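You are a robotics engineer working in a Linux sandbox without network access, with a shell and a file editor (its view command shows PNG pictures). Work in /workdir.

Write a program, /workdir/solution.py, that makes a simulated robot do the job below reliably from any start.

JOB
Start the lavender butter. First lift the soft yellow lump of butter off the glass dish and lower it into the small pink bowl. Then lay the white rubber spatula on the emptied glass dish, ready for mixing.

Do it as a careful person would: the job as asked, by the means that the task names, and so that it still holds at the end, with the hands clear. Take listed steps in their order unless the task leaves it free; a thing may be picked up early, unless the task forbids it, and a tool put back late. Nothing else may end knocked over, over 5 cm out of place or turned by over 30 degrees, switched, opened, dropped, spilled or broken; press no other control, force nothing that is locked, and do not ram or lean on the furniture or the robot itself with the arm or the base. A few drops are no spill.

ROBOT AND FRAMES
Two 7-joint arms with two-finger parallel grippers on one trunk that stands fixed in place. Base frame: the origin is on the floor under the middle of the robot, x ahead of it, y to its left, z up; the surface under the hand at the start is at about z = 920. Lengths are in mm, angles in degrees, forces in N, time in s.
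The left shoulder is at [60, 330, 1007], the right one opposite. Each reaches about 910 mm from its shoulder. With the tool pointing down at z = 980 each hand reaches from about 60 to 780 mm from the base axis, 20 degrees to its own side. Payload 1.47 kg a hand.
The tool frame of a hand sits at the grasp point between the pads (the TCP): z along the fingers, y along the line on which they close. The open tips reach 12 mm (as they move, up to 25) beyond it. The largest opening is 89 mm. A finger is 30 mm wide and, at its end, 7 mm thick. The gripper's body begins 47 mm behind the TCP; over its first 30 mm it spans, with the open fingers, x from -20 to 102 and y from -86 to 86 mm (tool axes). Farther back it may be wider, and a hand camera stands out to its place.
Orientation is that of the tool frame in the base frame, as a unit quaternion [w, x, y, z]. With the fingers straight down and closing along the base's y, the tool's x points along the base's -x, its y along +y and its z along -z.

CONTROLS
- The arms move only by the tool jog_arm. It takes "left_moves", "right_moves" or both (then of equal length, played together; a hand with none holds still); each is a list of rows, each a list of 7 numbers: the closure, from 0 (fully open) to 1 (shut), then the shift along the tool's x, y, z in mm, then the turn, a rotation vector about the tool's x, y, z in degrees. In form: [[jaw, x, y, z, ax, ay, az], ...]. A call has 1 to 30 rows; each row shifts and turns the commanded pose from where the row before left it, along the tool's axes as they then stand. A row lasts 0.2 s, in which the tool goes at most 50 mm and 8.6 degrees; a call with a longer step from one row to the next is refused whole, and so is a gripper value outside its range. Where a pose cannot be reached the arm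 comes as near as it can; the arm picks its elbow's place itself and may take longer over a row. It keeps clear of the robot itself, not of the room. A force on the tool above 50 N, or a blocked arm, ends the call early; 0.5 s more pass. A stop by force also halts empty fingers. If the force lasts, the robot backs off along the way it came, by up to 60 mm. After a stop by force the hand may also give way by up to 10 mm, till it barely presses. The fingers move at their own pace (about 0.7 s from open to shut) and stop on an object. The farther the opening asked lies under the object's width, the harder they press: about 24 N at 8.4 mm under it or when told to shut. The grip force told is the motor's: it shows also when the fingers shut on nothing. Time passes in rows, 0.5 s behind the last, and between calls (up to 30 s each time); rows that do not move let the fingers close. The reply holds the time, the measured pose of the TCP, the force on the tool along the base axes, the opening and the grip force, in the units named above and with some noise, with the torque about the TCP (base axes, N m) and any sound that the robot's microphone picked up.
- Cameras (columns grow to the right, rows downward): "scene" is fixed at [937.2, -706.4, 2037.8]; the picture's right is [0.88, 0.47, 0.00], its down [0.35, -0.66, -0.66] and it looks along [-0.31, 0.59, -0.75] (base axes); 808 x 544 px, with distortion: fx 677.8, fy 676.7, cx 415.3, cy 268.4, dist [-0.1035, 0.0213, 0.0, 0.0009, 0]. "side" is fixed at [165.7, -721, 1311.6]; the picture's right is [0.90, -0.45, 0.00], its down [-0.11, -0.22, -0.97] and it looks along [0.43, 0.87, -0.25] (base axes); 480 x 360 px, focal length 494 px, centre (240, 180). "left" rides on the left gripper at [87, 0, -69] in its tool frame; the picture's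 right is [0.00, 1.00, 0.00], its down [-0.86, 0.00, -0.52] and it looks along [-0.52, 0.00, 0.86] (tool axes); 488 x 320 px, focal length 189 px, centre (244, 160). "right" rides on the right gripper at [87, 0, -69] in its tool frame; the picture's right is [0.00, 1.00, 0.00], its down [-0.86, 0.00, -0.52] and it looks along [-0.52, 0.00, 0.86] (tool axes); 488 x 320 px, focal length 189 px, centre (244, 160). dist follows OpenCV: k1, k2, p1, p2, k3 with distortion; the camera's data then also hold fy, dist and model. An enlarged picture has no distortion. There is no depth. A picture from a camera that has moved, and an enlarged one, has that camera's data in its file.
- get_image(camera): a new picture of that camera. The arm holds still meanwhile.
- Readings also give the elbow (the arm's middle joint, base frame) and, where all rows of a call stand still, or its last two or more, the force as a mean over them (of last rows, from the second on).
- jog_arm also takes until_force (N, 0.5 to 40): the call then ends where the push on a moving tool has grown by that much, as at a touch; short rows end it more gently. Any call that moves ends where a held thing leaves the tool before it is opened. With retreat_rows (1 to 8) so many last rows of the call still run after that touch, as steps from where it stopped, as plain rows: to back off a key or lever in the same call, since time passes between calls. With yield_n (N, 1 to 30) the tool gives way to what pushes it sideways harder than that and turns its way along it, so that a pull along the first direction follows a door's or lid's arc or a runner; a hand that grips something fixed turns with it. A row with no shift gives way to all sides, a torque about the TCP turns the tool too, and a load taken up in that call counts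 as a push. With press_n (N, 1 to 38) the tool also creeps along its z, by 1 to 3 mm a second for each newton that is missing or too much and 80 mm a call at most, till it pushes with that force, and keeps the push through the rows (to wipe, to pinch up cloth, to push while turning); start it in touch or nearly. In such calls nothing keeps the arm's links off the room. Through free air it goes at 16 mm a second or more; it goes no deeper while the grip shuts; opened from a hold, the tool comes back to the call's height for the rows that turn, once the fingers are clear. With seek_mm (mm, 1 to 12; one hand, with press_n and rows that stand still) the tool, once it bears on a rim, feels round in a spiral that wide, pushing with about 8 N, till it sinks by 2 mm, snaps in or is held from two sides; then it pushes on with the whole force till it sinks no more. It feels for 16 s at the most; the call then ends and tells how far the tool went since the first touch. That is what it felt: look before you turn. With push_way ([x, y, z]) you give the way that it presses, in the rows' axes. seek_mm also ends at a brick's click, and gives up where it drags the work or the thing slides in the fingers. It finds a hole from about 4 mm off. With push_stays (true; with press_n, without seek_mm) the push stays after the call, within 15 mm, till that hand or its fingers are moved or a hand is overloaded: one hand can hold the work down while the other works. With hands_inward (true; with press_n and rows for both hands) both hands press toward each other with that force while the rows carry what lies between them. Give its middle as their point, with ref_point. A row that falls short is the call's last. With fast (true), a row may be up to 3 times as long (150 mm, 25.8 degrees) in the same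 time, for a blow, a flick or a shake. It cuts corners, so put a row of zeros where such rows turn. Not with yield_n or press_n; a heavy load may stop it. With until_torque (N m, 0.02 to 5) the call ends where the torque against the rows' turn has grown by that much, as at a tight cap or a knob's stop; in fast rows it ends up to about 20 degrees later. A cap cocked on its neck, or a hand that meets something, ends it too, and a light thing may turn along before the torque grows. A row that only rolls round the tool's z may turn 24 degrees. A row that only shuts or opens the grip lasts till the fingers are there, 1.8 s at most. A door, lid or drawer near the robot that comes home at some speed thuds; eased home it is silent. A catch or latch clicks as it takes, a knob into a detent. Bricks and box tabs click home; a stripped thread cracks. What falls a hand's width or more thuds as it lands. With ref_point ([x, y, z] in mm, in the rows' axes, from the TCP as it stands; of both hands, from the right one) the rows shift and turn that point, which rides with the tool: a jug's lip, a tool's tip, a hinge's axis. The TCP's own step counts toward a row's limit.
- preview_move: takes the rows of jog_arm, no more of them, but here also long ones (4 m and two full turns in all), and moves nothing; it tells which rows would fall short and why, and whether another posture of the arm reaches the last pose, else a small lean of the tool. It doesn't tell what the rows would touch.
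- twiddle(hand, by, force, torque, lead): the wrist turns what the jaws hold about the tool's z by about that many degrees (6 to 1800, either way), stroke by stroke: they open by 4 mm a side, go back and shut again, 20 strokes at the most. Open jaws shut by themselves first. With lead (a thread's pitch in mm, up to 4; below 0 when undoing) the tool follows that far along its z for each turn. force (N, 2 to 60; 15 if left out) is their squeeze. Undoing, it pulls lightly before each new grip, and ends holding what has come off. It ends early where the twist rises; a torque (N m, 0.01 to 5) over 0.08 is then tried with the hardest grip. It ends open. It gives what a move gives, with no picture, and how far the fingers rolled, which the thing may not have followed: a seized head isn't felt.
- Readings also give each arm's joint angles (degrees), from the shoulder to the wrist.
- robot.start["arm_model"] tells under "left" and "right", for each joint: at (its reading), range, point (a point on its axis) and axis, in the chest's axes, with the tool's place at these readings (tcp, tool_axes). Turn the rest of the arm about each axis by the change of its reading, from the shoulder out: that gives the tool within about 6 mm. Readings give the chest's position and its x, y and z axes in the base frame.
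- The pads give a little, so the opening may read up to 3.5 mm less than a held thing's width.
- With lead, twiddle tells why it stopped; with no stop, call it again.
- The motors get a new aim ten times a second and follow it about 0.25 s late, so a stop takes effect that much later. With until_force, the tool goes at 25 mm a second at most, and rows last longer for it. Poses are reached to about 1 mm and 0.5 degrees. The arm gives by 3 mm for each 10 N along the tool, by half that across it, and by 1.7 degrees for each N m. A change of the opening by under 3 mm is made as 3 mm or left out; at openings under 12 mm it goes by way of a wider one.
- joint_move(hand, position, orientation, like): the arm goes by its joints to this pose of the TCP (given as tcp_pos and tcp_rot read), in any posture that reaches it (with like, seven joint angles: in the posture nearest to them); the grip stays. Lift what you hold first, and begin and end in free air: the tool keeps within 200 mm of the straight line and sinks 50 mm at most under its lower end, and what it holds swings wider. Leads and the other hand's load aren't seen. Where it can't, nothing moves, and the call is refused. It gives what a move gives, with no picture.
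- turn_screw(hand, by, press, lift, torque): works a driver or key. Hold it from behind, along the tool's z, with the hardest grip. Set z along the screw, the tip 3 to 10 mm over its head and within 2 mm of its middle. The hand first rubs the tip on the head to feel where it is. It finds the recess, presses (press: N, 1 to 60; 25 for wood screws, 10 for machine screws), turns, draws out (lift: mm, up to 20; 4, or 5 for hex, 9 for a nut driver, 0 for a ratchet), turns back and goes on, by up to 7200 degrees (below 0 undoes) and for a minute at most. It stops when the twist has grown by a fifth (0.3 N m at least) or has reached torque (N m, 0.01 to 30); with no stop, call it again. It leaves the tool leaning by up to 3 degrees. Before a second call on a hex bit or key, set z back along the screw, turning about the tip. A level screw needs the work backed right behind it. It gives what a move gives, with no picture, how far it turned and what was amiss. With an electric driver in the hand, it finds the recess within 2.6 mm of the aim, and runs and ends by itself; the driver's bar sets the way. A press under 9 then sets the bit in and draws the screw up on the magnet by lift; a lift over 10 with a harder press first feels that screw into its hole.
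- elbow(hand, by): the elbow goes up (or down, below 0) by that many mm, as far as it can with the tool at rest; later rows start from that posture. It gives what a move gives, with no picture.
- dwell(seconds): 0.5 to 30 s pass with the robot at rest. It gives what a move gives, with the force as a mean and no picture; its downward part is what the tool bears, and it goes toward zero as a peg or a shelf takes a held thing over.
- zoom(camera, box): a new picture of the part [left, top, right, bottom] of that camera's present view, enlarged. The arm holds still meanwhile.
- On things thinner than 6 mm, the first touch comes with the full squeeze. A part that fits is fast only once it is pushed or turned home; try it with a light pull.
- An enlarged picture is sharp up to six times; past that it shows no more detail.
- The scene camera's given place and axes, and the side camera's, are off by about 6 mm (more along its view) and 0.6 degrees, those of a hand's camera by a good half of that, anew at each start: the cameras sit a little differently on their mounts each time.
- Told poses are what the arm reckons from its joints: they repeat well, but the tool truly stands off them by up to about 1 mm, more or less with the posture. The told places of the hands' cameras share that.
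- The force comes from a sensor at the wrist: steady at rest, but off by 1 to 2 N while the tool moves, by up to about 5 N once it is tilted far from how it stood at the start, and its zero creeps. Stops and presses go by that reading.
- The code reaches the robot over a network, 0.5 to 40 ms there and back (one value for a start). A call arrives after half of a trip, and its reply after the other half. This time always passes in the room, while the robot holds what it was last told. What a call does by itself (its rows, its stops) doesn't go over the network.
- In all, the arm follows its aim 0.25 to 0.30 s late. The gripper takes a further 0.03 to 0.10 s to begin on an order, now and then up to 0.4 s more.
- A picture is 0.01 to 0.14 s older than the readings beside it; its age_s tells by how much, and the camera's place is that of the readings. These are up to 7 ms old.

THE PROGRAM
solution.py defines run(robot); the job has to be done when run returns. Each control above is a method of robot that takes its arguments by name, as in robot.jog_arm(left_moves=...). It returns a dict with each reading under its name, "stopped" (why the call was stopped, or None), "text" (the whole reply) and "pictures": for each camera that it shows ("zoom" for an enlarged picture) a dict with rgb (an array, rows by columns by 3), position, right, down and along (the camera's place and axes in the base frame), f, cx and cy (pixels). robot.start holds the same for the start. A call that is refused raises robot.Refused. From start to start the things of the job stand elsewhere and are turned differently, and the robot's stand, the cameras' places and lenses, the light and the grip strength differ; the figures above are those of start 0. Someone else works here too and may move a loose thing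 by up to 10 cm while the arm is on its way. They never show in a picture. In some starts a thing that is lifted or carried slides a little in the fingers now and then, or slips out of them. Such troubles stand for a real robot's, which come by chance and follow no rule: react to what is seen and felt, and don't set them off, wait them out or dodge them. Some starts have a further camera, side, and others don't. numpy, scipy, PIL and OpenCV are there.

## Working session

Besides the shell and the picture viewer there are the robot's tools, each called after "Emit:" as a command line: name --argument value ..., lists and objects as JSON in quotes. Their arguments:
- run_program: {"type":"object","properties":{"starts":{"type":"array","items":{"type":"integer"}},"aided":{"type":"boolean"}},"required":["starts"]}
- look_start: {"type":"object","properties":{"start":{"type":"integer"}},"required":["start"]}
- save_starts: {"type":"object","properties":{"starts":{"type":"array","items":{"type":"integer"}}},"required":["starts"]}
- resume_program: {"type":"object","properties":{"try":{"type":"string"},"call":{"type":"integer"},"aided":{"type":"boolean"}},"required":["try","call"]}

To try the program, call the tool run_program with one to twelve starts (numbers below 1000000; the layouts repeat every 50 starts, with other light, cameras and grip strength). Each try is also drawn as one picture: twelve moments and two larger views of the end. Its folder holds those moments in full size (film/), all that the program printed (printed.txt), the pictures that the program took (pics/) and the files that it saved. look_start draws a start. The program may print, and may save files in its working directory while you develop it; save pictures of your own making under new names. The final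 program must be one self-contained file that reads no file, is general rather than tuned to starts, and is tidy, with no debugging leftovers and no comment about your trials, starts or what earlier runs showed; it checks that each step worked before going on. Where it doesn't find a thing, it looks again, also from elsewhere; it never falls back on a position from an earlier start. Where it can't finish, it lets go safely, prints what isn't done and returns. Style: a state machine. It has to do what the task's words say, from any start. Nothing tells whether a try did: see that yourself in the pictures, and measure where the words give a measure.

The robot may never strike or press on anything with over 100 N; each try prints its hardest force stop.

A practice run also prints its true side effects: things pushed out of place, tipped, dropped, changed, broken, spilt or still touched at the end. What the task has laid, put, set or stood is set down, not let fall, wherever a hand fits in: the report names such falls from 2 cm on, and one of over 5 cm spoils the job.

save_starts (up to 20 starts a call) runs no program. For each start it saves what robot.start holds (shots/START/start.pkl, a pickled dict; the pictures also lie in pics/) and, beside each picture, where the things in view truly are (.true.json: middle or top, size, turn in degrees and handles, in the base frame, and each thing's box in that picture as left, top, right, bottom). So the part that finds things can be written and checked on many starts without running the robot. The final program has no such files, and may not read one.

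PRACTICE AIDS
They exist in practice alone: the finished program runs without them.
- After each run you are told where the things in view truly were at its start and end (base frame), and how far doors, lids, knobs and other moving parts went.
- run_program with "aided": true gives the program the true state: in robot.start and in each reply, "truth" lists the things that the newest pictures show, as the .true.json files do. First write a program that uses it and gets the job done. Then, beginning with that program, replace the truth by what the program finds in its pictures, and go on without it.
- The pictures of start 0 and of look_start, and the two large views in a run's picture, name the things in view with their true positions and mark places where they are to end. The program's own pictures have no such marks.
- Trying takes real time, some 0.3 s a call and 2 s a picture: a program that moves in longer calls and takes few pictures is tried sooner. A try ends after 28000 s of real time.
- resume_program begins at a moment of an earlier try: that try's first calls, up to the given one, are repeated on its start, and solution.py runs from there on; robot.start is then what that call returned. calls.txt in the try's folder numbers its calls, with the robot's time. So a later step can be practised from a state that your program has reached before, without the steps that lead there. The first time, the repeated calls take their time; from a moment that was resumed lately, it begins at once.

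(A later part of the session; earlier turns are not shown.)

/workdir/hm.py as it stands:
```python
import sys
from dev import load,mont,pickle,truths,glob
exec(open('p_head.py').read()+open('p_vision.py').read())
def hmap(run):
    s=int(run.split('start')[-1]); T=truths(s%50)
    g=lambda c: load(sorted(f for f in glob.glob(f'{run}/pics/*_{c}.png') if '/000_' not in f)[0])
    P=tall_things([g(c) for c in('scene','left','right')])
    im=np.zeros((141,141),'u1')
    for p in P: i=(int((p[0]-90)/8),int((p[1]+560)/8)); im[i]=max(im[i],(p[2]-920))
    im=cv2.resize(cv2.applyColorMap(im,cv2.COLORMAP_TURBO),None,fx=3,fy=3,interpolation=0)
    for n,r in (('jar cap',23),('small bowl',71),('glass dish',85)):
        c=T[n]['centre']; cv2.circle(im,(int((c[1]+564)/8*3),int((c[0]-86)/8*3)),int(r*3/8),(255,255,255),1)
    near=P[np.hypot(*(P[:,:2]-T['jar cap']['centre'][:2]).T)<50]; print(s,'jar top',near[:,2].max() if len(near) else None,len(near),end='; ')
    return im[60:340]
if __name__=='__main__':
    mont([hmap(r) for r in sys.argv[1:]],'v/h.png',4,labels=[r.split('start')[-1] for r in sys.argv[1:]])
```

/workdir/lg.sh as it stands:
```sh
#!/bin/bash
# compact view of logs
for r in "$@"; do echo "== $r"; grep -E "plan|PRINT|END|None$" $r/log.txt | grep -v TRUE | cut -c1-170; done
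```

```bash
cd /workdir && export OMP_NUM_THREADS=1; ./lg.sh runs/009_*; python3 hm.py runs/009_*; echo; sed -n '/find spatula/,$p' runs/009_start22/log.txt | sed -n '/plan left \[8/,/PRINT/p' | cut -c1-200 | head -n 30; echo; sed -n '/ask64/,/ask89/p' runs/009_start12/log.txt | cut -c1-200 | head -n 34
```

```text
== runs/009_start1
   plan left [429.0, -15.0, 946.0] 93 0 open 64.0 along 0.0  cost 1.5 0.0 room 20 20 top 1280 stretch 468 cpu 0.2
   plan left [433.0, -20.0, 946.0] 96 0 open 64.0 along 0.0  cost 0.0 0.0 room 20 20 top 1026 stretch 473 cpu 0.0
   plan left [442.0, 238.0, 956.0] 15 0 open 55.0 along 0.0  cost 1.4 0.0 room 20 20 top 1042 stretch 373 cpu 0.1
   plan left [454.0, 226.0, 956.0] 15 0 open 55.0 along 0.0  cost 0.0 0.0 room 20 20 top 1042 stretch 385 cpu 0.0
   plan left [854.0, 134.0, 947.0] 0 55 open 70.0 along 0.0 DRAW cost 7.7 0.8 room 20 13 top 1280 stretch 577 cpu 0.7
   plan left [863.0, 121.0, 947.0] 1 55 open 70.0 along 0.0 DRAW cost 5.9 0.5 room 20 16 top 990 stretch 590 cpu 0.1
   plan left [802.0, 120.0, 947.0] 1 30 open 70.0 along 0.0 DRAW cost 4.6 0.0 room 20 20 top 1012 stretch 599 cpu 0.3
   plan left [748.0, 138.0, 949.0] 57 30 open 62.0 along 12.0  cost 3.9 0.0 room 20 20 top 1014 stretch 630 cpu 0.2
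   plan left [746.0, 139.0, 949.0] 57 25 open 62.0 along 12.0  cost 3.4 0.0 room 20 20 top 1017 stretch 632 cpu 0.1
   plan left [416.0, -6.0, 980.0] -40 25 open 35.0 along 0.0  cost 1.4 0.0 room 20 20 top 1005 stretch 358 cpu 0.0
   plan left [430.0, -18.0, 980.0] -40 25 open 35.0 along 0.0  cost 0.1 0.0 room 20 20 top 1005 stretch 374 cpu 0.0
END 0 []
== runs/009_start12
   plan right [486.0, -90.0, 946.0] -102 0 open 64.0 along 0.0  cost 1.3 0.0 room 20 20 top 1280 stretch 453 cpu 0.1
   plan right [485.0, -81.0, 946.0] -93 0 open 64.0 along 0.0  cost 0.1 0.0 room 20 20 top 1026 stretch 457 cpu 0.0
   plan right [408.0, 180.0, 956.0] -75 0 open 55.0 along 0.0  cost 0.7 0.0 room 20 20 top 1042 stretch 575 cpu 0.0
   plan right [412.0, 195.0, 956.0] -75 0 open 55.0 along 0.0  cost 0.0 0.0 room 20 20 top 1042 stretch 590 cpu 0.0
   plan right [905.0, -167.0, 947.0] -5 50 open 70.0 along 0.0 DRAW cost 8.5 1.1 room 20 11 top 1280 stretch 630 cpu 0.3
   plan right [907.0, -151.0, 947.0] -6 55 open 70.0 along 0.0 DRAW cost 6.9 0.9 room 20 13 top 995 stretch 627 cpu 0.1
   plan right [846.0, -135.0, 947.0] 6 30 open 70.0 along 0.0 DRAW cost 4.7 0.0 room 20 20 top 1012 stretch 632 cpu 0.1
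   plan right [793.0, -117.0, 951.0] 70 35 open 50.0 along 12.0  cost 2.2 0.0 room 20 20 top 1013 stretch 629 cpu 0.1
   plan right [792.0, -116.0, 951.0] 70 35 open 50.0 along 12.0  cost 1.9 0.0 room 20 20 top 1013 stretch 628 cpu 0.1
   plan right [470.0, -100.0, 980.0] 30 35 open 35.0 along 0.0  cost 1.2 0.2 room 18 20 top 1005 stretch 297 cpu 0.0
   plan right [472.0, -80.0, 980.0] 30 35 open 35.0 along 0.0  cost 0.1 0.0 room 20 20 top 1005 stretch 307 cpu 0.0
END 0 []
== runs/009_start22
   plan left [488.0, -15.0, 946.0] 57 0 open 64.0 along 0.0  cost 1.3 0.0 room 20 20 top 1281 stretch 509 cpu 0.1
   plan left [488.0, -25.0, 946.0] 84 0 open 64.0 along 0.0  cost 0.2 0.0 room 20 20 top 1026 stretch 515 cpu 0.0
   plan left [488.0, -23.0, 946.0] 93 0 open 64.0 along 0.0  cost 0.1 0.0 room 20 20 top 1027 stretch 514 cpu 0.0
   plan left [515.0, 232.0, 956.0] 75 0 open 55.0 along 0.0  cost 0.9 0.0 room 20 20 top 1042 stretch 436 cpu 0.1
   plan left [518.0, 218.0, 956.0] 75 0 open 55.0 along 0.0  cost 0.0 0.0 room 20 20 top 1043 stretch 441 cpu 0.0
   plan left [865.0, 161.0, 949.0] -30 35 open 62.0 along 12.0  cost 5.9 3.2 room 20 -6 top 1280 stretch 634 cpu 0.8
   plan left [846.0, 154.0, 949.0] -29 40 open 62.0 along 12.0  cost 4.1 1.7 room 20 7 top 1011 stretch 600 cpu 0.2
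PRINT TAKE_SPATULA: the fingers closed on no spatula
   plan left [805.0, 151.0, 949.0] -39 35 open 62.0 along 12.0  cost 5.9 0.3 room 20 17 top 1280 stretch 585 cpu 0.8
   plan left [804.0, 143.0, 949.0] -38 30 open 62.0 along 12.0  cost 3.6 0.0 room 20 20 top 1014 stretch 601 cpu 0.2
   plan left [490.0, -20.0, 980.0] -38 30 open 35.0 along 0.0  cost 1.1 0.2 room 18 20 top 1005 stretch 393 cpu 0.1
   plan left [494.0, -33.0, 980.0] -40 30 open 35.0 along 0.0  cost 0.0 0.0 room 20 20 top 1005 stretch 404 cpu 0.0
END 1 []
== runs/009_start26
   plan left [596.0, -72.0, 946.0] 96 0 open 64.0 along 0.0  cost 1.7 0.0 room 20 20 top 1280 stretch 622 cpu 0.1
   plan left [585.0, -71.0, 946.0] 96 0 open 64.0 along 0.0  cost 0.0 0.0 room 20 20 top 1028 stretch 613 cpu 0.0
   plan left [548.0, 188.0, 956.0] 120 0 open 55.0 along 0.0  cost 0.6 0.0 room 20 20 top 1042 stretch 474 cpu 0.0
   plan left [536.0, 190.0, 956.0] 120 0 open 55.0 along 0.0  cost 0.0 0.0 room 20 20 top 1042 stretch 463 cpu 0.0
   plan left [898.0, 143.0, 949.0] 9 50 open 56.0 along 12.0  cost 5.5 0.0 room 20 20 top 1280 stretch 633 cpu 0.1
   plan left [887.0, 143.0, 949.0] 21 55 open 50.0 along 12.0  cost 2.9 0.0 room 20 20 top 997 stretch 630 cpu 0.1
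   plan left [600.0, -78.0, 978.0] -40 55 open 35.0 along 0.0  cost 1.3 0.0 room 20 20 top 1003 stretch 434 cpu 0.1
   find dish cam [596.0, -73.0, 1116.0] 140.0 None
   plan left [581.0, -77.0, 978.0] -40 55 open 35.0 along 0.0  cost 0.1 0.0 room 20 20 top 1004 stretch 418 cpu 0.0
END 0 []
1 jar top 1055.0 151; 12 jar top 1055.0 213; 22 jar top 1055.0 152; 26 jar top 1125.0 141; 
   plan left [865.0, 161.0, 949.0] -30 35 open 62.0 along 12.0  cost 5.9 3.2 room 20 -6 top 1280 stretch 634 cpu 0.8
32 t64.7 jog l n30 f ask89 [825.1, 182.5, 1099.7] [-30.3, 34.8, 0.3] w 88.8 0.1 F [0.6, 0.0, 0.1] q [0, 45, 17, 46, 0, 58, -21] elb 1180 
33 t66.0 jog l n3 f ask89 [827.3, 183.4, 1010.6] [-30.0, 35.0, -0.2] w 88.8 0.1 F [0.4, 0.1, -0.2] q [-4, 43, 21, 64, -2, 42, -22] elb 1187 
   TRUE rubber spatula [832.0, 161.0, 928.0] -54.0 2 [922.0, 935.0]
34 get_image {'camera': 'left'}
   find spatula cam [855.0, 168.0, 1116.0] 140.0 ([840.0, 162.5, 929.0], 307.0, 0, 0.88)
   plan left [846.0, 154.0, 949.0] -29 40 open 62.0 along 12.0  cost 4.1 1.7 room 20 7 top 1011 stretch 600 cpu 0.2
35 t68.7 jog l n1 f ask62 [803.9, 177.2, 1007.1] [-28.9, 39.9, 0.3] w 62.0 0.0 F [0.7, 0.0, 0.0] q [-8, 35, 23, 81, 1, 28, -23] elb 1218 
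   TRUE rubber spatula [799.0, 155.0, 928.0] -62.0 1 [922.0, 934.0]
36 t72.0 jog l n14 f6.0 ask62 [846.2, 153.9, 960.9] [-28.7, 40.4, -0.2] w 62.0 0.0 F [0.6, 0.3, 0.4] q [-2, 48, 20, 67, -1, 28, -21] elb 1166 
37 t73.3 jog l n16 f3.0 ask62 [846.0, 154.2, 957.3] [-28.6, 40.4, -0.5] w 62.0 0.4 F [0.2, 0.5, 1.2] q [-2, 48, 20, 67, -1, 28, -21] elb 1165 stopped in row 4 (left hand): the force 
38 t74.4 jog l n15 f3.0 ask62 [845.9, 154.6, 957.2] [-28.6, 40.4, -0.3] w 62.0 0.1 F [0.0, 0.8, 1.4] q [-2, 48, 20, 68, -1, 28, -21] elb 1165 stopped in row 3 (left hand): the force 
39 t75.2 jog l n1 f ask62 [845.9, 153.2, 961.6] [-28.7, 40.5, -0.2] w 62.0 0.1 F [0.7, 0.0, 0.1] q [-2, 48, 20, 67, -1, 28, -21] elb 1167 
40 t76.3 jog l n1 f ask0 [846.0, 153.7, 961.3] [-28.7, 40.4, -0.2] w 0.0 22.5 F [0.5, 0.1, 0.1] q [-2, 48, 20, 67, -1, 28, -21] elb 1167 
PRINT TAKE_SPATULA: the fingers closed on no spatula
   plan left [805.0, 151.0, 949.0] -39 35 open 62.0 along 12.0  cost 5.9 0.3 room 20 17 top 1280 stretch 585 cpu 0.8
48 t93.7 jog l n30 f ask89 [770.6, 178.6, 1160.1] [-38.7, 35.1, -0.5] w 88.4 0.0 F [0.8, -0.2, 0.4] q [-7, 34, 25, 54, 3, 63, -29] elb 1223 
49 t95.2 jog l n5 f ask89 [771.1, 178.4, 1011.4] [-38.9, 34.8, -0.2] w 88.4 0.0 F [0.3, -0.1, 0.9] q [-11, 32, 26, 82, 6, 38, -35] elb 1230 
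50 get_image {'camera': 'left'}
   find spatula cam [796.0, 159.0, 1117.0] 140.0 ([796.2, 155.0, 929.0], 298.0, 0, 0.89)
   plan left [804.0, 143.0, 949.0] -38 30 open 62.0 along 12.0  cost 3.6 0.0 room 20 20 top 1014 stretch 601 cpu 0.2
51 t98.4 jog l n1 f ask62 [774.3, 166.1, 1013.1] [-38.2, 29.9, 0.4] w 61.6 0.0 F [0.7, 0.2, 0.4] q [-6, 35, 22, 74, 1, 46, -29] elb 1220 
52 t101.5 jog l n13 f6.0 ask62 [803.9, 143.0, 961.9] [-37.8, 30.2, -0.1] w 61.6 0.0 F [0.6, 0.1, 0.6] q [-2, 45, 20, 66, -1, 44, -28] elb 1180 
53 t103.3 jog l n17 f3.0 ask62 [804.4, 143.1, 950.3] [-37.8, 30.1, -0.1] w 61.6 0.1 F [0.7, 0.1, 0.9] q [-2, 45, 20, 68, -1, 42, -28] elb 1178 stopped in row 6 (left hand): the force 
54 t104.0 jog l n1 f ask62 [804.0, 143.1, 954.7] [-37.8, 30.1, -0.1] w 61.6 0.1 F [0.4, 0.0, 0.3] q [-2, 45, 20, 67, -1, 43, -28] elb 1179 
55 t105.2 jog l n1 f ask0 [804.0, 142.8, 955.9] [-38.2, 30.3, -0.2] w 10.0 28.2 F [0.3, -1.4, 2.0] q [-2, 45, 21, 67, -1, 43, -28] elb 1179 
   TRUE rubber spatula [793.0, 151.0, 928.0] -38.0 1 [922.0, 934.0]
56 t106.5 jog l n4 f ask0 [803.9, 143.5, 1002.7] [-38.1, 30.1, -0.1] w 10.8 11.4 F [0.1, 0.0, -0.3] q [-1, 44, 20, 61, -1, 50, -27] elb 1184 
   TRUE rubber spatula [793.0, 152.0, 975.0] -38.0 2 [967.0, 983.0]
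   plan left [490.0, -20.0, 980.0] -38 30 open 35.0 along 0.0  cost 1.1 0.2 room 18 20 top 1005 stretch 393 cpu 0.1

9 t22.2 jog r n2 f ask64 [484.6, -80.5, 1026.8] [-93.5, 0.2, 0.0] w 64.1 0.0 F [0.0, 0.4, 0.0] q [4, 3, 28, 104, -2, 74, 125] elb 1297 
10 t25.6 jog r n14 f6.0 ask64 [486.3, -80.6, 958.2] [-93.0, 0.2, 0.0] w 64.1 0.1 F [0.0, 0.2, 0.0] q [4, 6, 27, 112, -3, 63, 126] elb 1294 
11 t27.7 jog r n17 f3.0 ask64 [486.9, -80.8, 944.0] [-93.0, 0.2, 0.0] w 64.1 0.0 F [0.1, 0.0, 0.6] q [4, 7, 27, 114, -4, 60, 126] elb 1293 stopped in row 8 (right hand): the force
12 t28.4 jog r n1 f ask64 [486.6, -80.9, 949.3] [-93.0, 0.2, 0.0] w 64.1 0.1 F [-0.1, 0.0, -0.3] q [4, 6, 27, 113, -3, 61, 126] elb 1293 
13 t30.0 jog r n4 f ask44 [486.6, -80.8, 949.6] [-93.0, 0.2, 0.0] w 44.4 1.5 F [0.1, 0.0, -0.1] q [4, 6, 27, 113, -3, 61, 126] elb 1293 
14 t31.6 jog r n4 f ask40 [486.6, -80.8, 949.8] [-93.0, 0.2, 0.0] w 41.3 3.9 F [-0.2, 0.0, 0.6] q [4, 6, 27, 113, -3, 61, 126] elb 1293 
15 t33.2 jog r n4 f ask36 [486.4, -80.7, 950.2] [-93.0, 0.2, 0.0] w 37.9 6.5 F [-0.2, 0.1, 1.0] q [4, 6, 27, 113, -3, 61, 126] elb 1293 
16 t35.2 jog r n7 f ask36 [486.4, -81.0, 1041.7] [-93.0, -0.2, 0.1] w 37.7 5.7 F [-0.3, -0.3, -0.8] q [4, 3, 27, 102, -1, 76, 124] elb 1297 
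   TRUE butter lump [487.0, -76.0, 1031.0] None None 1061.0
   plan right [408.0, 180.0, 956.0] -75 0 open 55.0 along 0.0  cost 0.7 0.0 room 20 20 top 1042 stretch 575 cpu 0.0
17 t38.6 jog r n14 f ask36 [407.9, 179.2, 1041.5] [-74.8, 0.2, -0.3] w 37.7 5.8 F [0.3, 0.3, -0.5] q [36, 34, 33, 62, -18, 89, 139] elb 1225 
   TRUE butter lump [407.0, 184.0, 1030.0] None None 1061.0
18 get_image {'camera': 'right'}
   find bowl cam [431.0, 95.0, 1111.0] 140.0 ([412.0, 195.0, 994.0], 0.0, 0, 0.79)
   plan right [412.0, 195.0, 956.0] -75 0 open 55.0 along 0.0  cost 0.0 0.0 room 20 20 top 1042 stretch 590 cpu 0.0
19 t39.6 jog r n2 f ask36 [410.8, 195.1, 1041.2] [-74.7, -0.2, 0.1] w 37.7 5.7 F [-0.1, 0.2, -0.3] q [39, 38, 32, 56, -19, 91, 140] elb 1210 
   TRUE butter lump [410.0, 200.0, 1030.0] None None 1061.0
20 t43.2 jog r n15 f5.0 ask36 [412.7, 195.7, 967.8] [-74.7, -0.2, 0.1] w 37.7 5.7 F [-0.2, 0.2, -0.8] q [34, 38, 34, 70, -20, 78, 142] elb 1213 
   TRUE butter lump [412.0, 200.0, 957.0] None None 987.0
21 t45.3 jog r n17 f2.0 ask36 [413.3, 195.8, 953.1] [-74.7, -0.2, 0.1] w 37.2 4.9 F [0.0, -0.6, 0.8] q [34, 38, 34, 72, -20, 76, 142] elb 1212 stopped in row 8 (right hand): the force
   TRUE butter lump [412.0, 200.0, 943.0] None None 973.0
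22 t46.5 jog r n2 f ask54 [412.6, 196.3, 954.0] [-74.7, -0.1, 0.2] w 54.0 0.1 F [-0.4, 1.6, 2.1] q [34, 38, 34, 72, -20, 76, 142] elb 1212 
   TRUE butter lump [418.0, 202.0, 944.0] None None 974.0
23 t48.3 jog r n6 f ask54 [412.5, 195.0, 1040.9] [-74.7, 0.1, -0.2] w 54.5 0.0 F [-0.1, 0.2, -0.4] q [39, 39, 32, 54, -20, 92, 140] elb 1207 
   TRUE butter lump [423.0, 212.0, 949.0] None None 972.0
24 t50.3 jog r n7 f ask54 [334.6, 79.6, 1240.7] [-74.7, -0.0, -0.2] w 54.5 0.0 F [0.2, 0.2, -0.6] q [37, 21, 32, 45, -12, 117, 137] elb 1265 
25 t52.2 joi r n1 f ask89 [368.9, -470.6, 1280.7] [-115.1, -20.0, 0.1] w 54.5 0.1 F [-0.3, -0.2, 0.1] q [-23, -12, -13, 78, 19, 117, 87] elb 1304 
```

View /workdir/v/h.png

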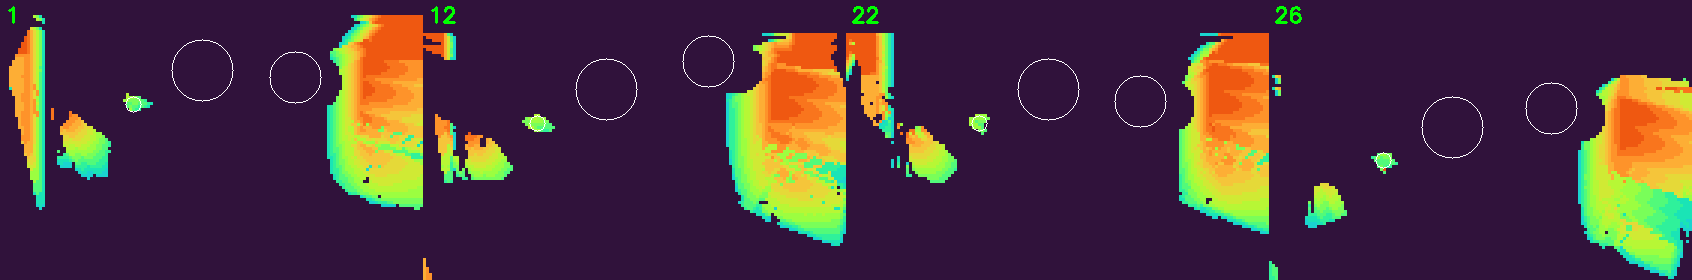

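```bash
cd /workdir && wc -l p_*.py && cat p_head.py p_vision.py
```

```text
   52 p_dev.py
   47 p_head.py
  353 p_job.py
  230 p_motion.py
  253 p_vision.py
  935 total
"""Start the lavender butter: the butter goes into the pink bowl, then the spatula onto the glass dish.

Lengths are in mm, angles in degrees, forces in N; places are in the base frame.
"""
import itertools
from dataclasses import dataclass, replace
from enum import Enum, auto
from functools import cached_property

import cv2
import numpy as np
from scipy import fft, ndimage
from scipy.spatial import cKDTree
from scipy.spatial.transform import Rotation

UP = np.array([0.0, 0.0, 1.0])

# The things. Heights are nominal: every grip and every setting down finds its own by touch.
COUNTER = 920.0
BOARD = COUNTER + 4
DISH_FLOOR, DISH_RIM, DISH_RADIUS, DISH_RING = COUNTER + 6, COUNTER + 31, 85.0, (50.0, 59.0)
BOWL_FLOOR, BOWL_RIM, BOWL_RADIUS = COUNTER + 7, COUNTER + 74, 71.5
NECK, BALANCE = 38.0, 25.0     # where the blade begins and where the spatula balances, from its middle
SPATULA_SIDE = [(-110, 0), (-110, 7), (NECK, 5.3), (43, 14), (52, 20), (74, 21), (97, 20), (106, 13), (110, 0)]
WORK_MIDDLE, WORK_HALF = np.array([650.0, 0.0, COUNTER]), 400.0


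def wrap(angle):
    return (angle + 180.0) % 360.0 - 180.0


def heading(yaw):
    return np.array([np.cos(np.radians(yaw)), np.sin(np.radians(yaw)), 0.0])


def bearing(way):
    return float(np.degrees(np.arctan2(way[1], way[0])))


def at(place, z):
    return np.array([place[0], place[1], z], float)


def apart(a, b):
    """Distance in plan."""
    return float(np.hypot(a[0] - b[0], a[1] - b[1]))


# ---------------------------------------------------------------------------------------------- seeing

@dataclass
class Sighting:
    place: np.ndarray
    yaw: float = 0.0      # of the long axis; for the spatula, from the handle to the blade
    width: float = 0.0
    score: float = 0.0


def project(picture, points):
    """Column and row of points in a picture; far outside it for points that it cannot show."""
    rays = points - picture["position"]
    depth = rays @ picture["along"]
    x, y = (rays @ picture[axis] / np.maximum(depth, 1.0) for axis in ("right", "down"))
    r2 = x * x + y * y
    hidden = depth < 1.0
    if picture.get("dist") is not None:
        k1, k2, p1, p2, k3 = picture["dist"]
        gain = 1 + r2 * (k1 + r2 * (k2 + r2 * k3))
        x, y = (x * gain + 2 * p1 * x * y + p2 * (r2 + 2 * x * x),
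                y * gain + 2 * p2 * x * y + p1 * (r2 + 2 * y * y))
        hidden = hidden | (r2 > 1.5)
    column = picture["cx"] + picture["f"] * x
    row = picture["cy"] + picture.get("fy", picture["f"]) * y
    return np.where(hidden, -1e4, column), np.where(hidden, -1e4, row)


def painted_out(picture, balls):
    """The picture with black over the balls, so that what they hide counts as unseen."""
    rgb = picture["rgb"].copy()
    for *centre, radius in balls:
        column, row = project(picture, np.array(centre))
        size = (radius + 10) * picture["f"] / max((centre - picture["position"]) @ picture["along"], 100.0)
        cv2.circle(rgb, (int(column), int(row)), int(size), (0, 0, 0), cv2.FILLED)
    return {**picture, "rgb": rgb}


def blur(image, sigma):
    return cv2.GaussianBlur(image, (0, 0), sigma)


def correlate(image, kernel):
    return cv2.filter2D(image.astype(np.float32), -1, kernel.astype(np.float32), borderType=cv2.BORDER_CONSTANT)


class TopView:
    """A square of the level plane at height z as a picture shows it; rows run along x, columns along y."""

    def __init__(self, picture, middle, half, z, step):
        self.step, self.z = step, z
        ticks = step * np.arange(-round(half / step), round(half / step) + 1)
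        self.x, self.y = np.meshgrid(middle[0] + ticks, middle[1] + ticks, indexing="ij")
        column, row = project(picture, np.stack([self.x, self.y, np.full_like(self.x, z)], -1))
        rgb = picture["rgb"].astype(np.float32)
        self.seen = (column > 1) & (column < rgb.shape[1] - 2) & (row > 1) & (row < rgb.shape[0] - 2)
        pixels_per_step = step * picture["f"] / np.linalg.norm(at(middle, z) - picture["position"])
        rgb = cv2.remap(blur(rgb, max(0.6, 0.45 * pixels_per_step)), column.astype(np.float32),
                        row.astype(np.float32), cv2.INTER_LINEAR, borderMode=cv2.BORDER_REPLICATE)
        red, green, blue = np.moveaxis(np.log(rgb + 8), -1, 0)
        self.light = (red + green + blue) / 3
        self.red, self.yellow, self.pink = red - green, green - blue, red + blue - 2 * green
        level = np.percentile(self.light[self.seen], 75) if self.seen.any() else 0.0
        self.black = self.seen & (self.light < level - 1.15)
        margin = int(np.ceil(2 + 2.5 / pixels_per_step))
        self.valid = self.seen & ~ndimage.binary_dilation(self.black, iterations=margin)

    def usable(self):
        return self.valid.sum() * self.step ** 2 > 3000

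    def above_usual(self, channel):
        return channel - np.median(channel[self.valid])

    def slope(self, channel, least_noise):
        """The gradient as complex numbers (x + iy), in units of its own noise."""
        dx, dy = np.gradient(blur(channel, 0.8))
        slope = (dx + 1j * dy) * self.valid
        return slope / max(np.median(np.abs(slope[self.valid])), least_noise)

    def blobs(self, mask):
        """The connected parts of a mask, each as its cells' places in plan."""
        labels, count = ndimage.label(ndimage.binary_opening(mask & self.valid))
        for label in range(1, count + 1):
            cells = ndimage.binary_fill_holes(labels == label)
            yield np.stack([self.x[cells], self.y[cells]], -1)

    def matcher(self, field, least_seen):
        """Gives a function that tells, for every cell, how well the field agrees with an outline centred there."""
        size = self.x.shape[0]
        padded = (fft.next_fast_len(size + int(120 / self.step)),) * 2
        field_spectrum = fft.fft2(field.astype(np.complex64), padded)
        valid_spectrum = fft.rfft2(self.valid.astype(np.float32), padded)

        def match(points, normals):
            cells = tuple(np.round(part / self.step).astype(int) for part in (points.real, points.imag))
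            kernel, weight = np.zeros(padded, np.complex64), np.zeros(padded, np.float32)
            np.add.at(kernel, cells, normals / len(points))
            np.add.at(weight, cells, 1 / len(points))
            agreement = fft.ifft2(field_spectrum * fft.fft2(kernel).conj()).real
            seen = fft.irfft2(valid_spectrum * fft.rfft2(weight).conj(), padded)
            return (agreement / np.maximum(seen, least_seen))[:size, :size]
        return match

    def best(self, scores, yaw=0.0):
        cell = np.unravel_index(np.argmax(scores), scores.shape)
        return Sighting(np.array([self.x[cell], self.y[cell], self.z]), yaw, score=float(scores[cell]))


def soften(slope, knee):
    """Weak and strong edges count alike once they stand clear of the noise."""
    return slope / np.hypot(np.abs(slope), knee)


def circle(count=240):
    return np.exp(2j * np.pi * np.arange(count) / count)


def spatula_outline():
    """Points round the spatula, a millimetre apart, and their inward normals."""
    corners = [complex(*corner) for corner in SPATULA_SIDE]
    corners += [corner.conjugate() for corner in corners[-2::-1]]
    points, normals = [], []
    for a, b in zip(corners, corners[1:]):
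        count = round(abs(b - a))
        points += list(a + (b - a) * (np.arange(count) + 0.5) / count)
        normals += [-1j * (b - a) / abs(b - a)] * count
    return np.array(points), np.array(normals)


def find_butter(picture, near, within):
    """The lump is a deep yellow patch of its own size; its yaw lies across its least width."""
    view = TopView(picture, near, within + 70, COUNTER + 20, 1.0 if within < 150 else 2.0)
    if not view.usable():
        return None
    yellow = view.above_usual(blur(view.yellow, 1.0))
    found = []
    for cells in view.blobs(yellow > 0.2):
        area = len(cells) * view.step ** 2
        if not 700 < area < 5000 or apart(cells.mean(0), near) > within:
            continue
        yaws = np.arange(0.0, 180.0, 3.0)
        across = cells @ np.array([heading(yaw + 90)[:2] for yaw in yaws]).T
        widths = np.ptp(across, axis=0)
        narrow = np.argmin(ndimage.gaussian_filter1d(widths, 3, mode="wrap"))
        if widths.max() < 105 and widths.min() > 20:
            offset = (across[:, narrow].max() + across[:, narrow].min()) / 2 - across[:, narrow].mean()
            place = at(cells.mean(0), view.z) + offset * heading(yaws[narrow] + 90)
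            found.append(Sighting(place, yaws[narrow], widths[narrow], area))
    return min(found, key=lambda lump: apart(lump.place, near), default=None)


def find_bowl(picture, near, within):
    """The bowl is a pink disc with a round rim."""
    view = TopView(picture, near, within + 100, BOWL_RIM, 1.5 if within < 150 else 2.5)
    if not view.usable():
        return None
    rim = view.matcher(soften(view.slope(view.pink, 0.002), 4), 0.6)(BOWL_RADIUS * circle(), -circle())
    ticks = np.arange(-round(60 / view.step), round(60 / view.step) + 1) * view.step
    disc = np.hypot(*np.meshgrid(ticks, ticks)) < 60
    pink = view.valid & (view.pink > np.percentile(view.pink[view.valid], 30) + 0.17)
    filled = correlate(pink, disc) / np.maximum(correlate(view.valid, disc), 0.6 * disc.sum())
    bowl = view.best(rim * (filled > 0.45) * (np.hypot(view.x - near[0], view.y - near[1]) < within))
    return bowl if bowl.score > 0.4 else None


def find_dish(picture, near, within):
    """The glass shows little of itself but the dark ring of its foot."""
    view = TopView(picture, near, within + 80, COUNTER + 2, 1.5 if within < 150 else 2.5)
    if not view.usable():
        return None
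    match = view.matcher(soften(view.slope(view.light, 0.004), 5), 0.6)
    inner, outer = match(DISH_RING[0] * circle(), -circle()), match(DISH_RING[1] * circle(), circle())
    dish = view.best(np.minimum(inner, outer) * (np.hypot(view.x - near[0], view.y - near[1]) < within))
    return dish if dish.score > 0.4 else None


def match_spatula(picture, near, within, z):
    """The spatula is known by its outline: all yaws are tried coarsely, then the best few places finely.

    It is lighter and redder than what it lies on, but glare can spoil either cue, so several blends are tried.
    """
    points, normals = spatula_outline()
    in_blade, on_left = points.real > NECK, points.imag > 0
    quarters = [(in_blade == blade) & (on_left == left) for blade in (False, True) for left in (False, True)]

    def search(middle, radius, step, yaws, parts, red_shares):
        """The best place for each yaw and blend; a weak part of the outline weighs most."""
        view = TopView(picture, middle, radius + 125, z, step)
        if not view.usable():
            return
        allowed = np.hypot(view.x - middle[0], view.y - middle[1]) < radius
        light, red = view.slope(view.light, 0.002), view.slope(view.red, 0.0007)
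        for share in red_shares:
            match = view.matcher(soften(light + share * red, 4), 0.7)
            for yaw in yaws:
                turn = np.exp(1j * np.radians(yaw))
                scores = np.array([match(points[part] * turn, normals[part] * turn) for part in parts])
                yield view.best((scores.mean(0) + scores.min(0)) / 2 * allowed, yaw)

    guesses = []
    coarse = search(near, within, 2.5, np.arange(0.0, 360.0, 3.0), [in_blade, ~in_blade], (0.0, 1.0))
    for guess in sorted(coarse, key=lambda sighting: -sighting.score):
        if all(abs(wrap(guess.yaw - other.yaw)) > 10 or apart(guess.place, other.place) > 40 for other in guesses):
            guesses.append(guess)
    fine = [sighting for guess in guesses[:6] for sighting in
            search(guess.place, 12, 1.25, guess.yaw + np.arange(-2.0, 2.1), quarters, (0.0, 0.5, 1.5))]
    return max(fine, key=lambda sighting: sighting.score, default=Sighting(at(near, z)))


def find_spatula(picture, near, within):
    """It may lie flat, across the dish, or with one end up; the height last known is tried first."""
    best = Sighting(near)
    for z in sorted((BOARD + 5, BOARD + 18, DISH_RIM + 5), key=lambda z: abs(z - near[2])):
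        best = max(best, match_spatula(picture, near, within, z), key=lambda sighting: sighting.score)
        if best.score > 0.75:
            break
    return best if best.score > 0.56 else None


def front_edge(picture):
    """The x at which the light counter ends toward the robot, in a picture taken from across the counter."""
    view = TopView(picture, WORK_MIDDLE, 480, COUNTER, 8.0)
    middle = len(view.x) // 2
    light = np.percentile((view.light * view.seen)[:middle, middle - 40:middle + 25], 70, axis=1)
    off_counter = np.flatnonzero(light < np.median(light[-20:]) - 0.45)
    return view.x[off_counter.max(initial=0), 0]


def tall_things(pictures):
    """Points inside whatever stands tall on the counter: from its foot up, no picture shows bare counter there."""
    levels = COUNTER + np.arange(5.0, 215.0, 10.0)
    bare, witnesses = False, 0
    for picture in pictures:
        counter = TopView(picture, WORK_MIDDLE, 240, COUNTER, 8.0)
        if not counter.usable():
            continue
        light, yellow = np.median(counter.light[counter.valid]), np.median(counter.yellow[counter.valid])
        views = [TopView(picture, WORK_MIDDLE, 560, z, 8.0) for z in levels]
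        slack = 1 + int(np.linalg.norm(picture["position"] - WORK_MIDDLE) > 900)
        odd = np.array([ndimage.binary_dilation((view.light < light - 0.75) | (view.yellow > yellow + 0.2),
                                                iterations=slack) for view in views])
        seen = np.array([view.seen for view in views])
        bare, witnesses = bare | (seen & ~odd), witnesses + seen
    if np.max(witnesses) < 2:
        return np.empty((0, 3))
    solid = ~bare & (witnesses >= 2)
    tall = levels > BOWL_RIM
    standing = (solid[~tall].mean(0) > 0.4) & ndimage.maximum_filter1d(solid[tall], 3, axis=0).cumprod(0).astype(bool)
    standing &= solid[tall]
    certain = standing & (views[0].x > front_edge(pictures[0]) + 35)
    level, row, column = np.nonzero(certain | (standing & np.roll(certain, -4, axis=1)))
    return np.stack([views[0].x[row, column], views[0].y[row, column], levels[tall][level]], -1)
```

```bash
cd /workdir && cat p_motion.py
```

```text
# ---------------------------------------------------------------------------------------------- moving

OPEN = 89.0
WRIST_BACK, WRIST_ASIDE = 247.0, 76.0     # the wrist's centre from the TCP, along the tool and across it
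REACH = 636.0                             # the most asked from shoulder to wrist
WRIST_TURN = 155.0                        # the most asked of the last joint
SWING_LEVEL = COUNTER + 320              # above everything on the counter
ELBOW_UP = [-25.0, -20.0, 0.0, 80.0, 0.0, 115.0, 90.0]     # the joint angles at the lookout
HAND_BALLS = [(0, 0, -160, 45), (0, 0, -205, 45), (0, 0, -252, 46), (0, 18, -90, 42), (0, -18, -90, 42),
              (-45, 0, -105, 32), (50, 0, -95, 22), (87, 0, -75, 26)]


class Setback(Exception):
    """A step did not work out."""


@dataclass(frozen=True)
class Pose:
    """A pose of the tool: its x points along the yaw, and pitch leans the fingers that way."""
    place: np.ndarray
    yaw: float
    pitch: float = 0.0
    roll: float = 0.0

    @cached_property
    def axes(self):
        return Rotation.from_euler("ZYX", [self.yaw, -self.pitch, self.roll], degrees=True).as_matrix() * [1, -1, -1]

    def shifted(self, by):
        return replace(self, place=self.place + by)

    def at_height(self, z):
        return replace(self, place=at(self.place, z))

    def backed_off(self, by):
        return self.shifted(-by * self.axes[:, 2])

    def close_to(self, other, distance, angle):
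        turn = np.linalg.norm(rotation_vector(self.axes.T @ other.axes))
        return np.linalg.norm(self.place - other.place) < distance and np.degrees(turn) < angle


def rotation_vector(matrix):
    return Rotation.from_matrix(matrix).as_rotvec()


def fingertip(opening):
    """How far the tips stand out beyond the TCP; the fingers swing forward as they close."""
    return np.sqrt(55.0 ** 2 - ((opening - 18) / 2) ** 2) - 30.0


def touching(point, yaw, pitch, opening):
    """The pose in which the fingertips stand on a level surface, on either side of the point."""
    sine, cosine = np.sin(np.radians(pitch)), np.cos(np.radians(pitch))
    behind = fingertip(opening) * sine - 15 * min(1.0, pitch / 30) * cosine
    return Pose(point - behind * heading(yaw) + (fingertip(opening) * cosine + 15 * sine) * UP, yaw, pitch)


class Linkage:
    """The arm's joints and links, to tell beforehand where the whole arm will pass."""

    def __init__(self, start, side):
        self.model = {name: np.array(values) for name, values in start["arm_model"][side].items()}
        self.chest = np.array(start["chest position"])
        self.shoulder = self.chest + self.model["point"][0]
        self.outward = np.sign(self.shoulder[1])

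    def frames(self, angles):
        """The joints' points and axes, and the tool's place and axes."""
        turn, shift, points, axes = np.eye(3), self.chest, [], []
        for point, axis, angle in zip(self.model["point"], self.model["axis"], angles - self.model["at"]):
            points.append(turn @ point + shift)
            axes.append(turn @ axis)
            turn = turn @ cv2.Rodrigues(axis * np.radians(angle))[0]
            shift = points[-1] - turn @ point
        return np.array(points), np.array(axes), turn @ self.model["tcp"] + shift, turn @ self.model["tool_axes"].T

    def solve(self, angles, pose):
        """Like the arm itself, takes the least change of the joints that gives the pose; None if there is none."""
        for _ in range(6):
            points, axes, place, tool = self.frames(angles)
            error = np.append((pose.place - place) / 1000, rotation_vector(pose.axes @ tool.T))
            if np.linalg.norm(error) < 0.003:
                low, high = self.model["range"].T
                return angles if np.all((low < angles) & (angles < high)) else None
            jacobian = np.vstack([np.cross(axes, place - points).T / 1000, axes.T])
            angles = angles + np.degrees(jacobian.T @ np.linalg.solve(jacobian @ jacobian.T + 1e-5 * np.eye(6), error))
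        return None

    def balls(self, angles):
        """Elbow, forearm and wrist as rows of centre and radius; the housings bulge to the outer side."""
        points, axes = self.frames(angles)[:2]
        elbow, wrist = points[3], points[5]
        waist = wrist + 170 * self.outward * axes[4]
        elbow_cap, wrist_cap = elbow + 62 * self.outward * axes[3], wrist + 58 * self.outward * axes[5]
        big = [points[2], elbow, *np.linspace(elbow_cap, waist, 4)]
        small = [wrist, *np.linspace(wrist_cap, waist, 4)[:3]]
        return [[*centre, 52] for centre in big] + [[*centre, 46] for centre in small]

    def wrist(self, pose):
        along = pose.axes[:, 2]
        on_axis = pose.place - WRIST_BACK * along
        inward = self.shoulder - on_axis
        inward -= (inward @ along) * along
        return on_axis + WRIST_ASIDE * inward / np.linalg.norm(inward)

    def stretch(self, pose):
        return np.linalg.norm(self.wrist(pose) - self.shoulder)

    def wrist_turn(self, pose):
        return wrap(pose.yaw - bearing(pose.place - self.shoulder))

    def reaches(self, pose):
        return abs(self.wrist_turn(pose)) <= WRIST_TURN and self.stretch(pose) <= REACH

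    def within_reach(self, pose):
        """The pose, drawn toward the shoulder as far as need be."""
        for _ in range(4):
            excess = self.stretch(pose) - REACH
            if excess <= 0:
                break
            pose = pose.shifted(excess * heading(bearing(self.shoulder - self.wrist(pose))))
        return pose

    def route(self, corners, step=30.0, turn=6.5):
        """Poses along straight legs through the corners, as far as they are in reach; the wrist avoids its stop."""
        def numbers(pose):
            yaw = bearing(pose.place - self.shoulder) + self.wrist_turn(pose)
            return np.array([*pose.place, yaw, pose.pitch, pose.roll])

        poses = []
        for a, b in zip(map(numbers, corners), map(numbers, corners[1:])):
            count = int(np.ceil(max(np.linalg.norm((b - a)[:3]) / step, np.linalg.norm((b - a)[3:]) / turn) - 0.02))
            poses += [Pose(point[:3], *point[3:]) for point in np.linspace(a, b, count + 1)[1:]]
        return [self.within_reach(pose) for pose in poses or corners[-1:]]


class Arm(Linkage):
    def __init__(self, robot, side):
        super().__init__(robot.start, side)
        self.robot, self.side, self.reply = robot, side, robot.start
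        place = at([370.0, 470.0 * self.outward], COUNTER + 360)
        self.lookout = Pose(place, bearing(place - WORK_MIDDLE + (60, 0, 0)), -20.0)
        self.opening = OPEN
        self.load = None

    def reading(self, name):
        return self.reply[f"{self.side}_{name}"]

    @property
    def pose(self):
        axes = Rotation.from_quat(np.roll(self.reading("tcp_rot"), -1)).as_matrix()
        yaw, pitch, roll = Rotation.from_matrix(axes * [1, -1, -1]).as_euler("ZYX", degrees=True)
        return Pose(np.array(self.reading("tcp_pos")), yaw, -pitch, roll)

    @property
    def angles(self):
        return np.array(self.reading("joint angles"))

    def body(self, angles, pose, opening):
        """Arm, hand and load as rows of centre and radius."""
        fingers = [(0, side * (opening / 2 + out), z, radius)
                   for side in (1, -1) for out, z, radius in ((0, 5, 18), (18, -40, 26))]
        hand = np.array(HAND_BALLS + fingers + (self.load.balls if self.load else []), float)
        hand[:, :3] = pose.place + hand[:, :3] @ pose.axes.T
        return np.vstack([hand, self.balls(angles)])

    def sweep(self, poses, opening):
        """The body at each of the poses, or None if the arm cannot follow them."""
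        angles, bodies = self.angles, []
        for pose in poses:
            angles = self.solve(angles, pose)
            if angles is None:
                return None
            bodies.append(self.body(angles, pose, opening))
        return np.array(bodies)

    def rows(self, poses):
        rows = []
        for a, b in zip([self.pose] + poses, poses):
            turn = np.degrees(rotation_vector(a.axes.T @ b.axes))
            rows.append([1 - self.opening / OPEN, *(a.axes.T @ (b.place - a.place)).tolist(), *turn.tolist()])
        return rows

    def jog(self, rows, **options):
        self.reply = self.robot.jog_arm(**{f"{self.side}_moves": rows}, **options)
        return self.reply["stopped"]

    def follow(self, poses, feel=None):
        """Goes through the poses. With feel, it stops at a push of that size, and tells whether it did."""
        for first in range(0, len(poses), 30):
            options = {"until_force": feel} if feel else {}
            stopped = self.jog(self.rows(poses[first:first + 30]), **options)
            if self.load and (not self.holds() or "left the tool" in (stopped or "")):
                self.confirm_hold()
                return self.follow(self.route([self.pose, poses[-1]], 10.0), feel)
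            if stopped and feel:
                return True
            if stopped:
                raise Setback(f"the {self.side} arm was stopped: {stopped}")
        return False

    def move(self, *corners, step=30.0, feel=None):
        return self.follow(self.route([self.pose, *corners], step), feel)

    def set_opening(self, opening, rows=1):
        self.opening = float(np.clip(opening, 0.0, OPEN))
        self.jog([[1 - self.opening / OPEN, 0, 0, 0, 0, 0, 0]] * rows)

    def holds(self):
        return self.reading("finger_force") > 2.0 and self.reading("width") > 5.0

    def confirm_hold(self):
        self.set_opening(self.opening, rows=3)
        if not self.holds():
            raise Setback(f"the {self.load.name} slipped out of the fingers")

    def park(self):
        """Rises, then swings to the lookout by the joints, which also takes back whatever the elbow has wandered."""
        if self.pose.close_to(self.lookout, 20.0, 8.0):
            return
        if self.pose.place[2] < SWING_LEVEL - 10:
            self.move(self.pose.at_height(SWING_LEVEL))
        orientation = np.roll(Rotation.from_matrix(self.lookout.axes).as_quat(), 1)
        self.reply = self.robot.joint_move(hand=self.side, position=self.lookout.place.tolist(),
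                                           orientation=orientation.tolist(), like=ELBOW_UP)
        if self.opening < OPEN:
            self.set_opening(OPEN)
```

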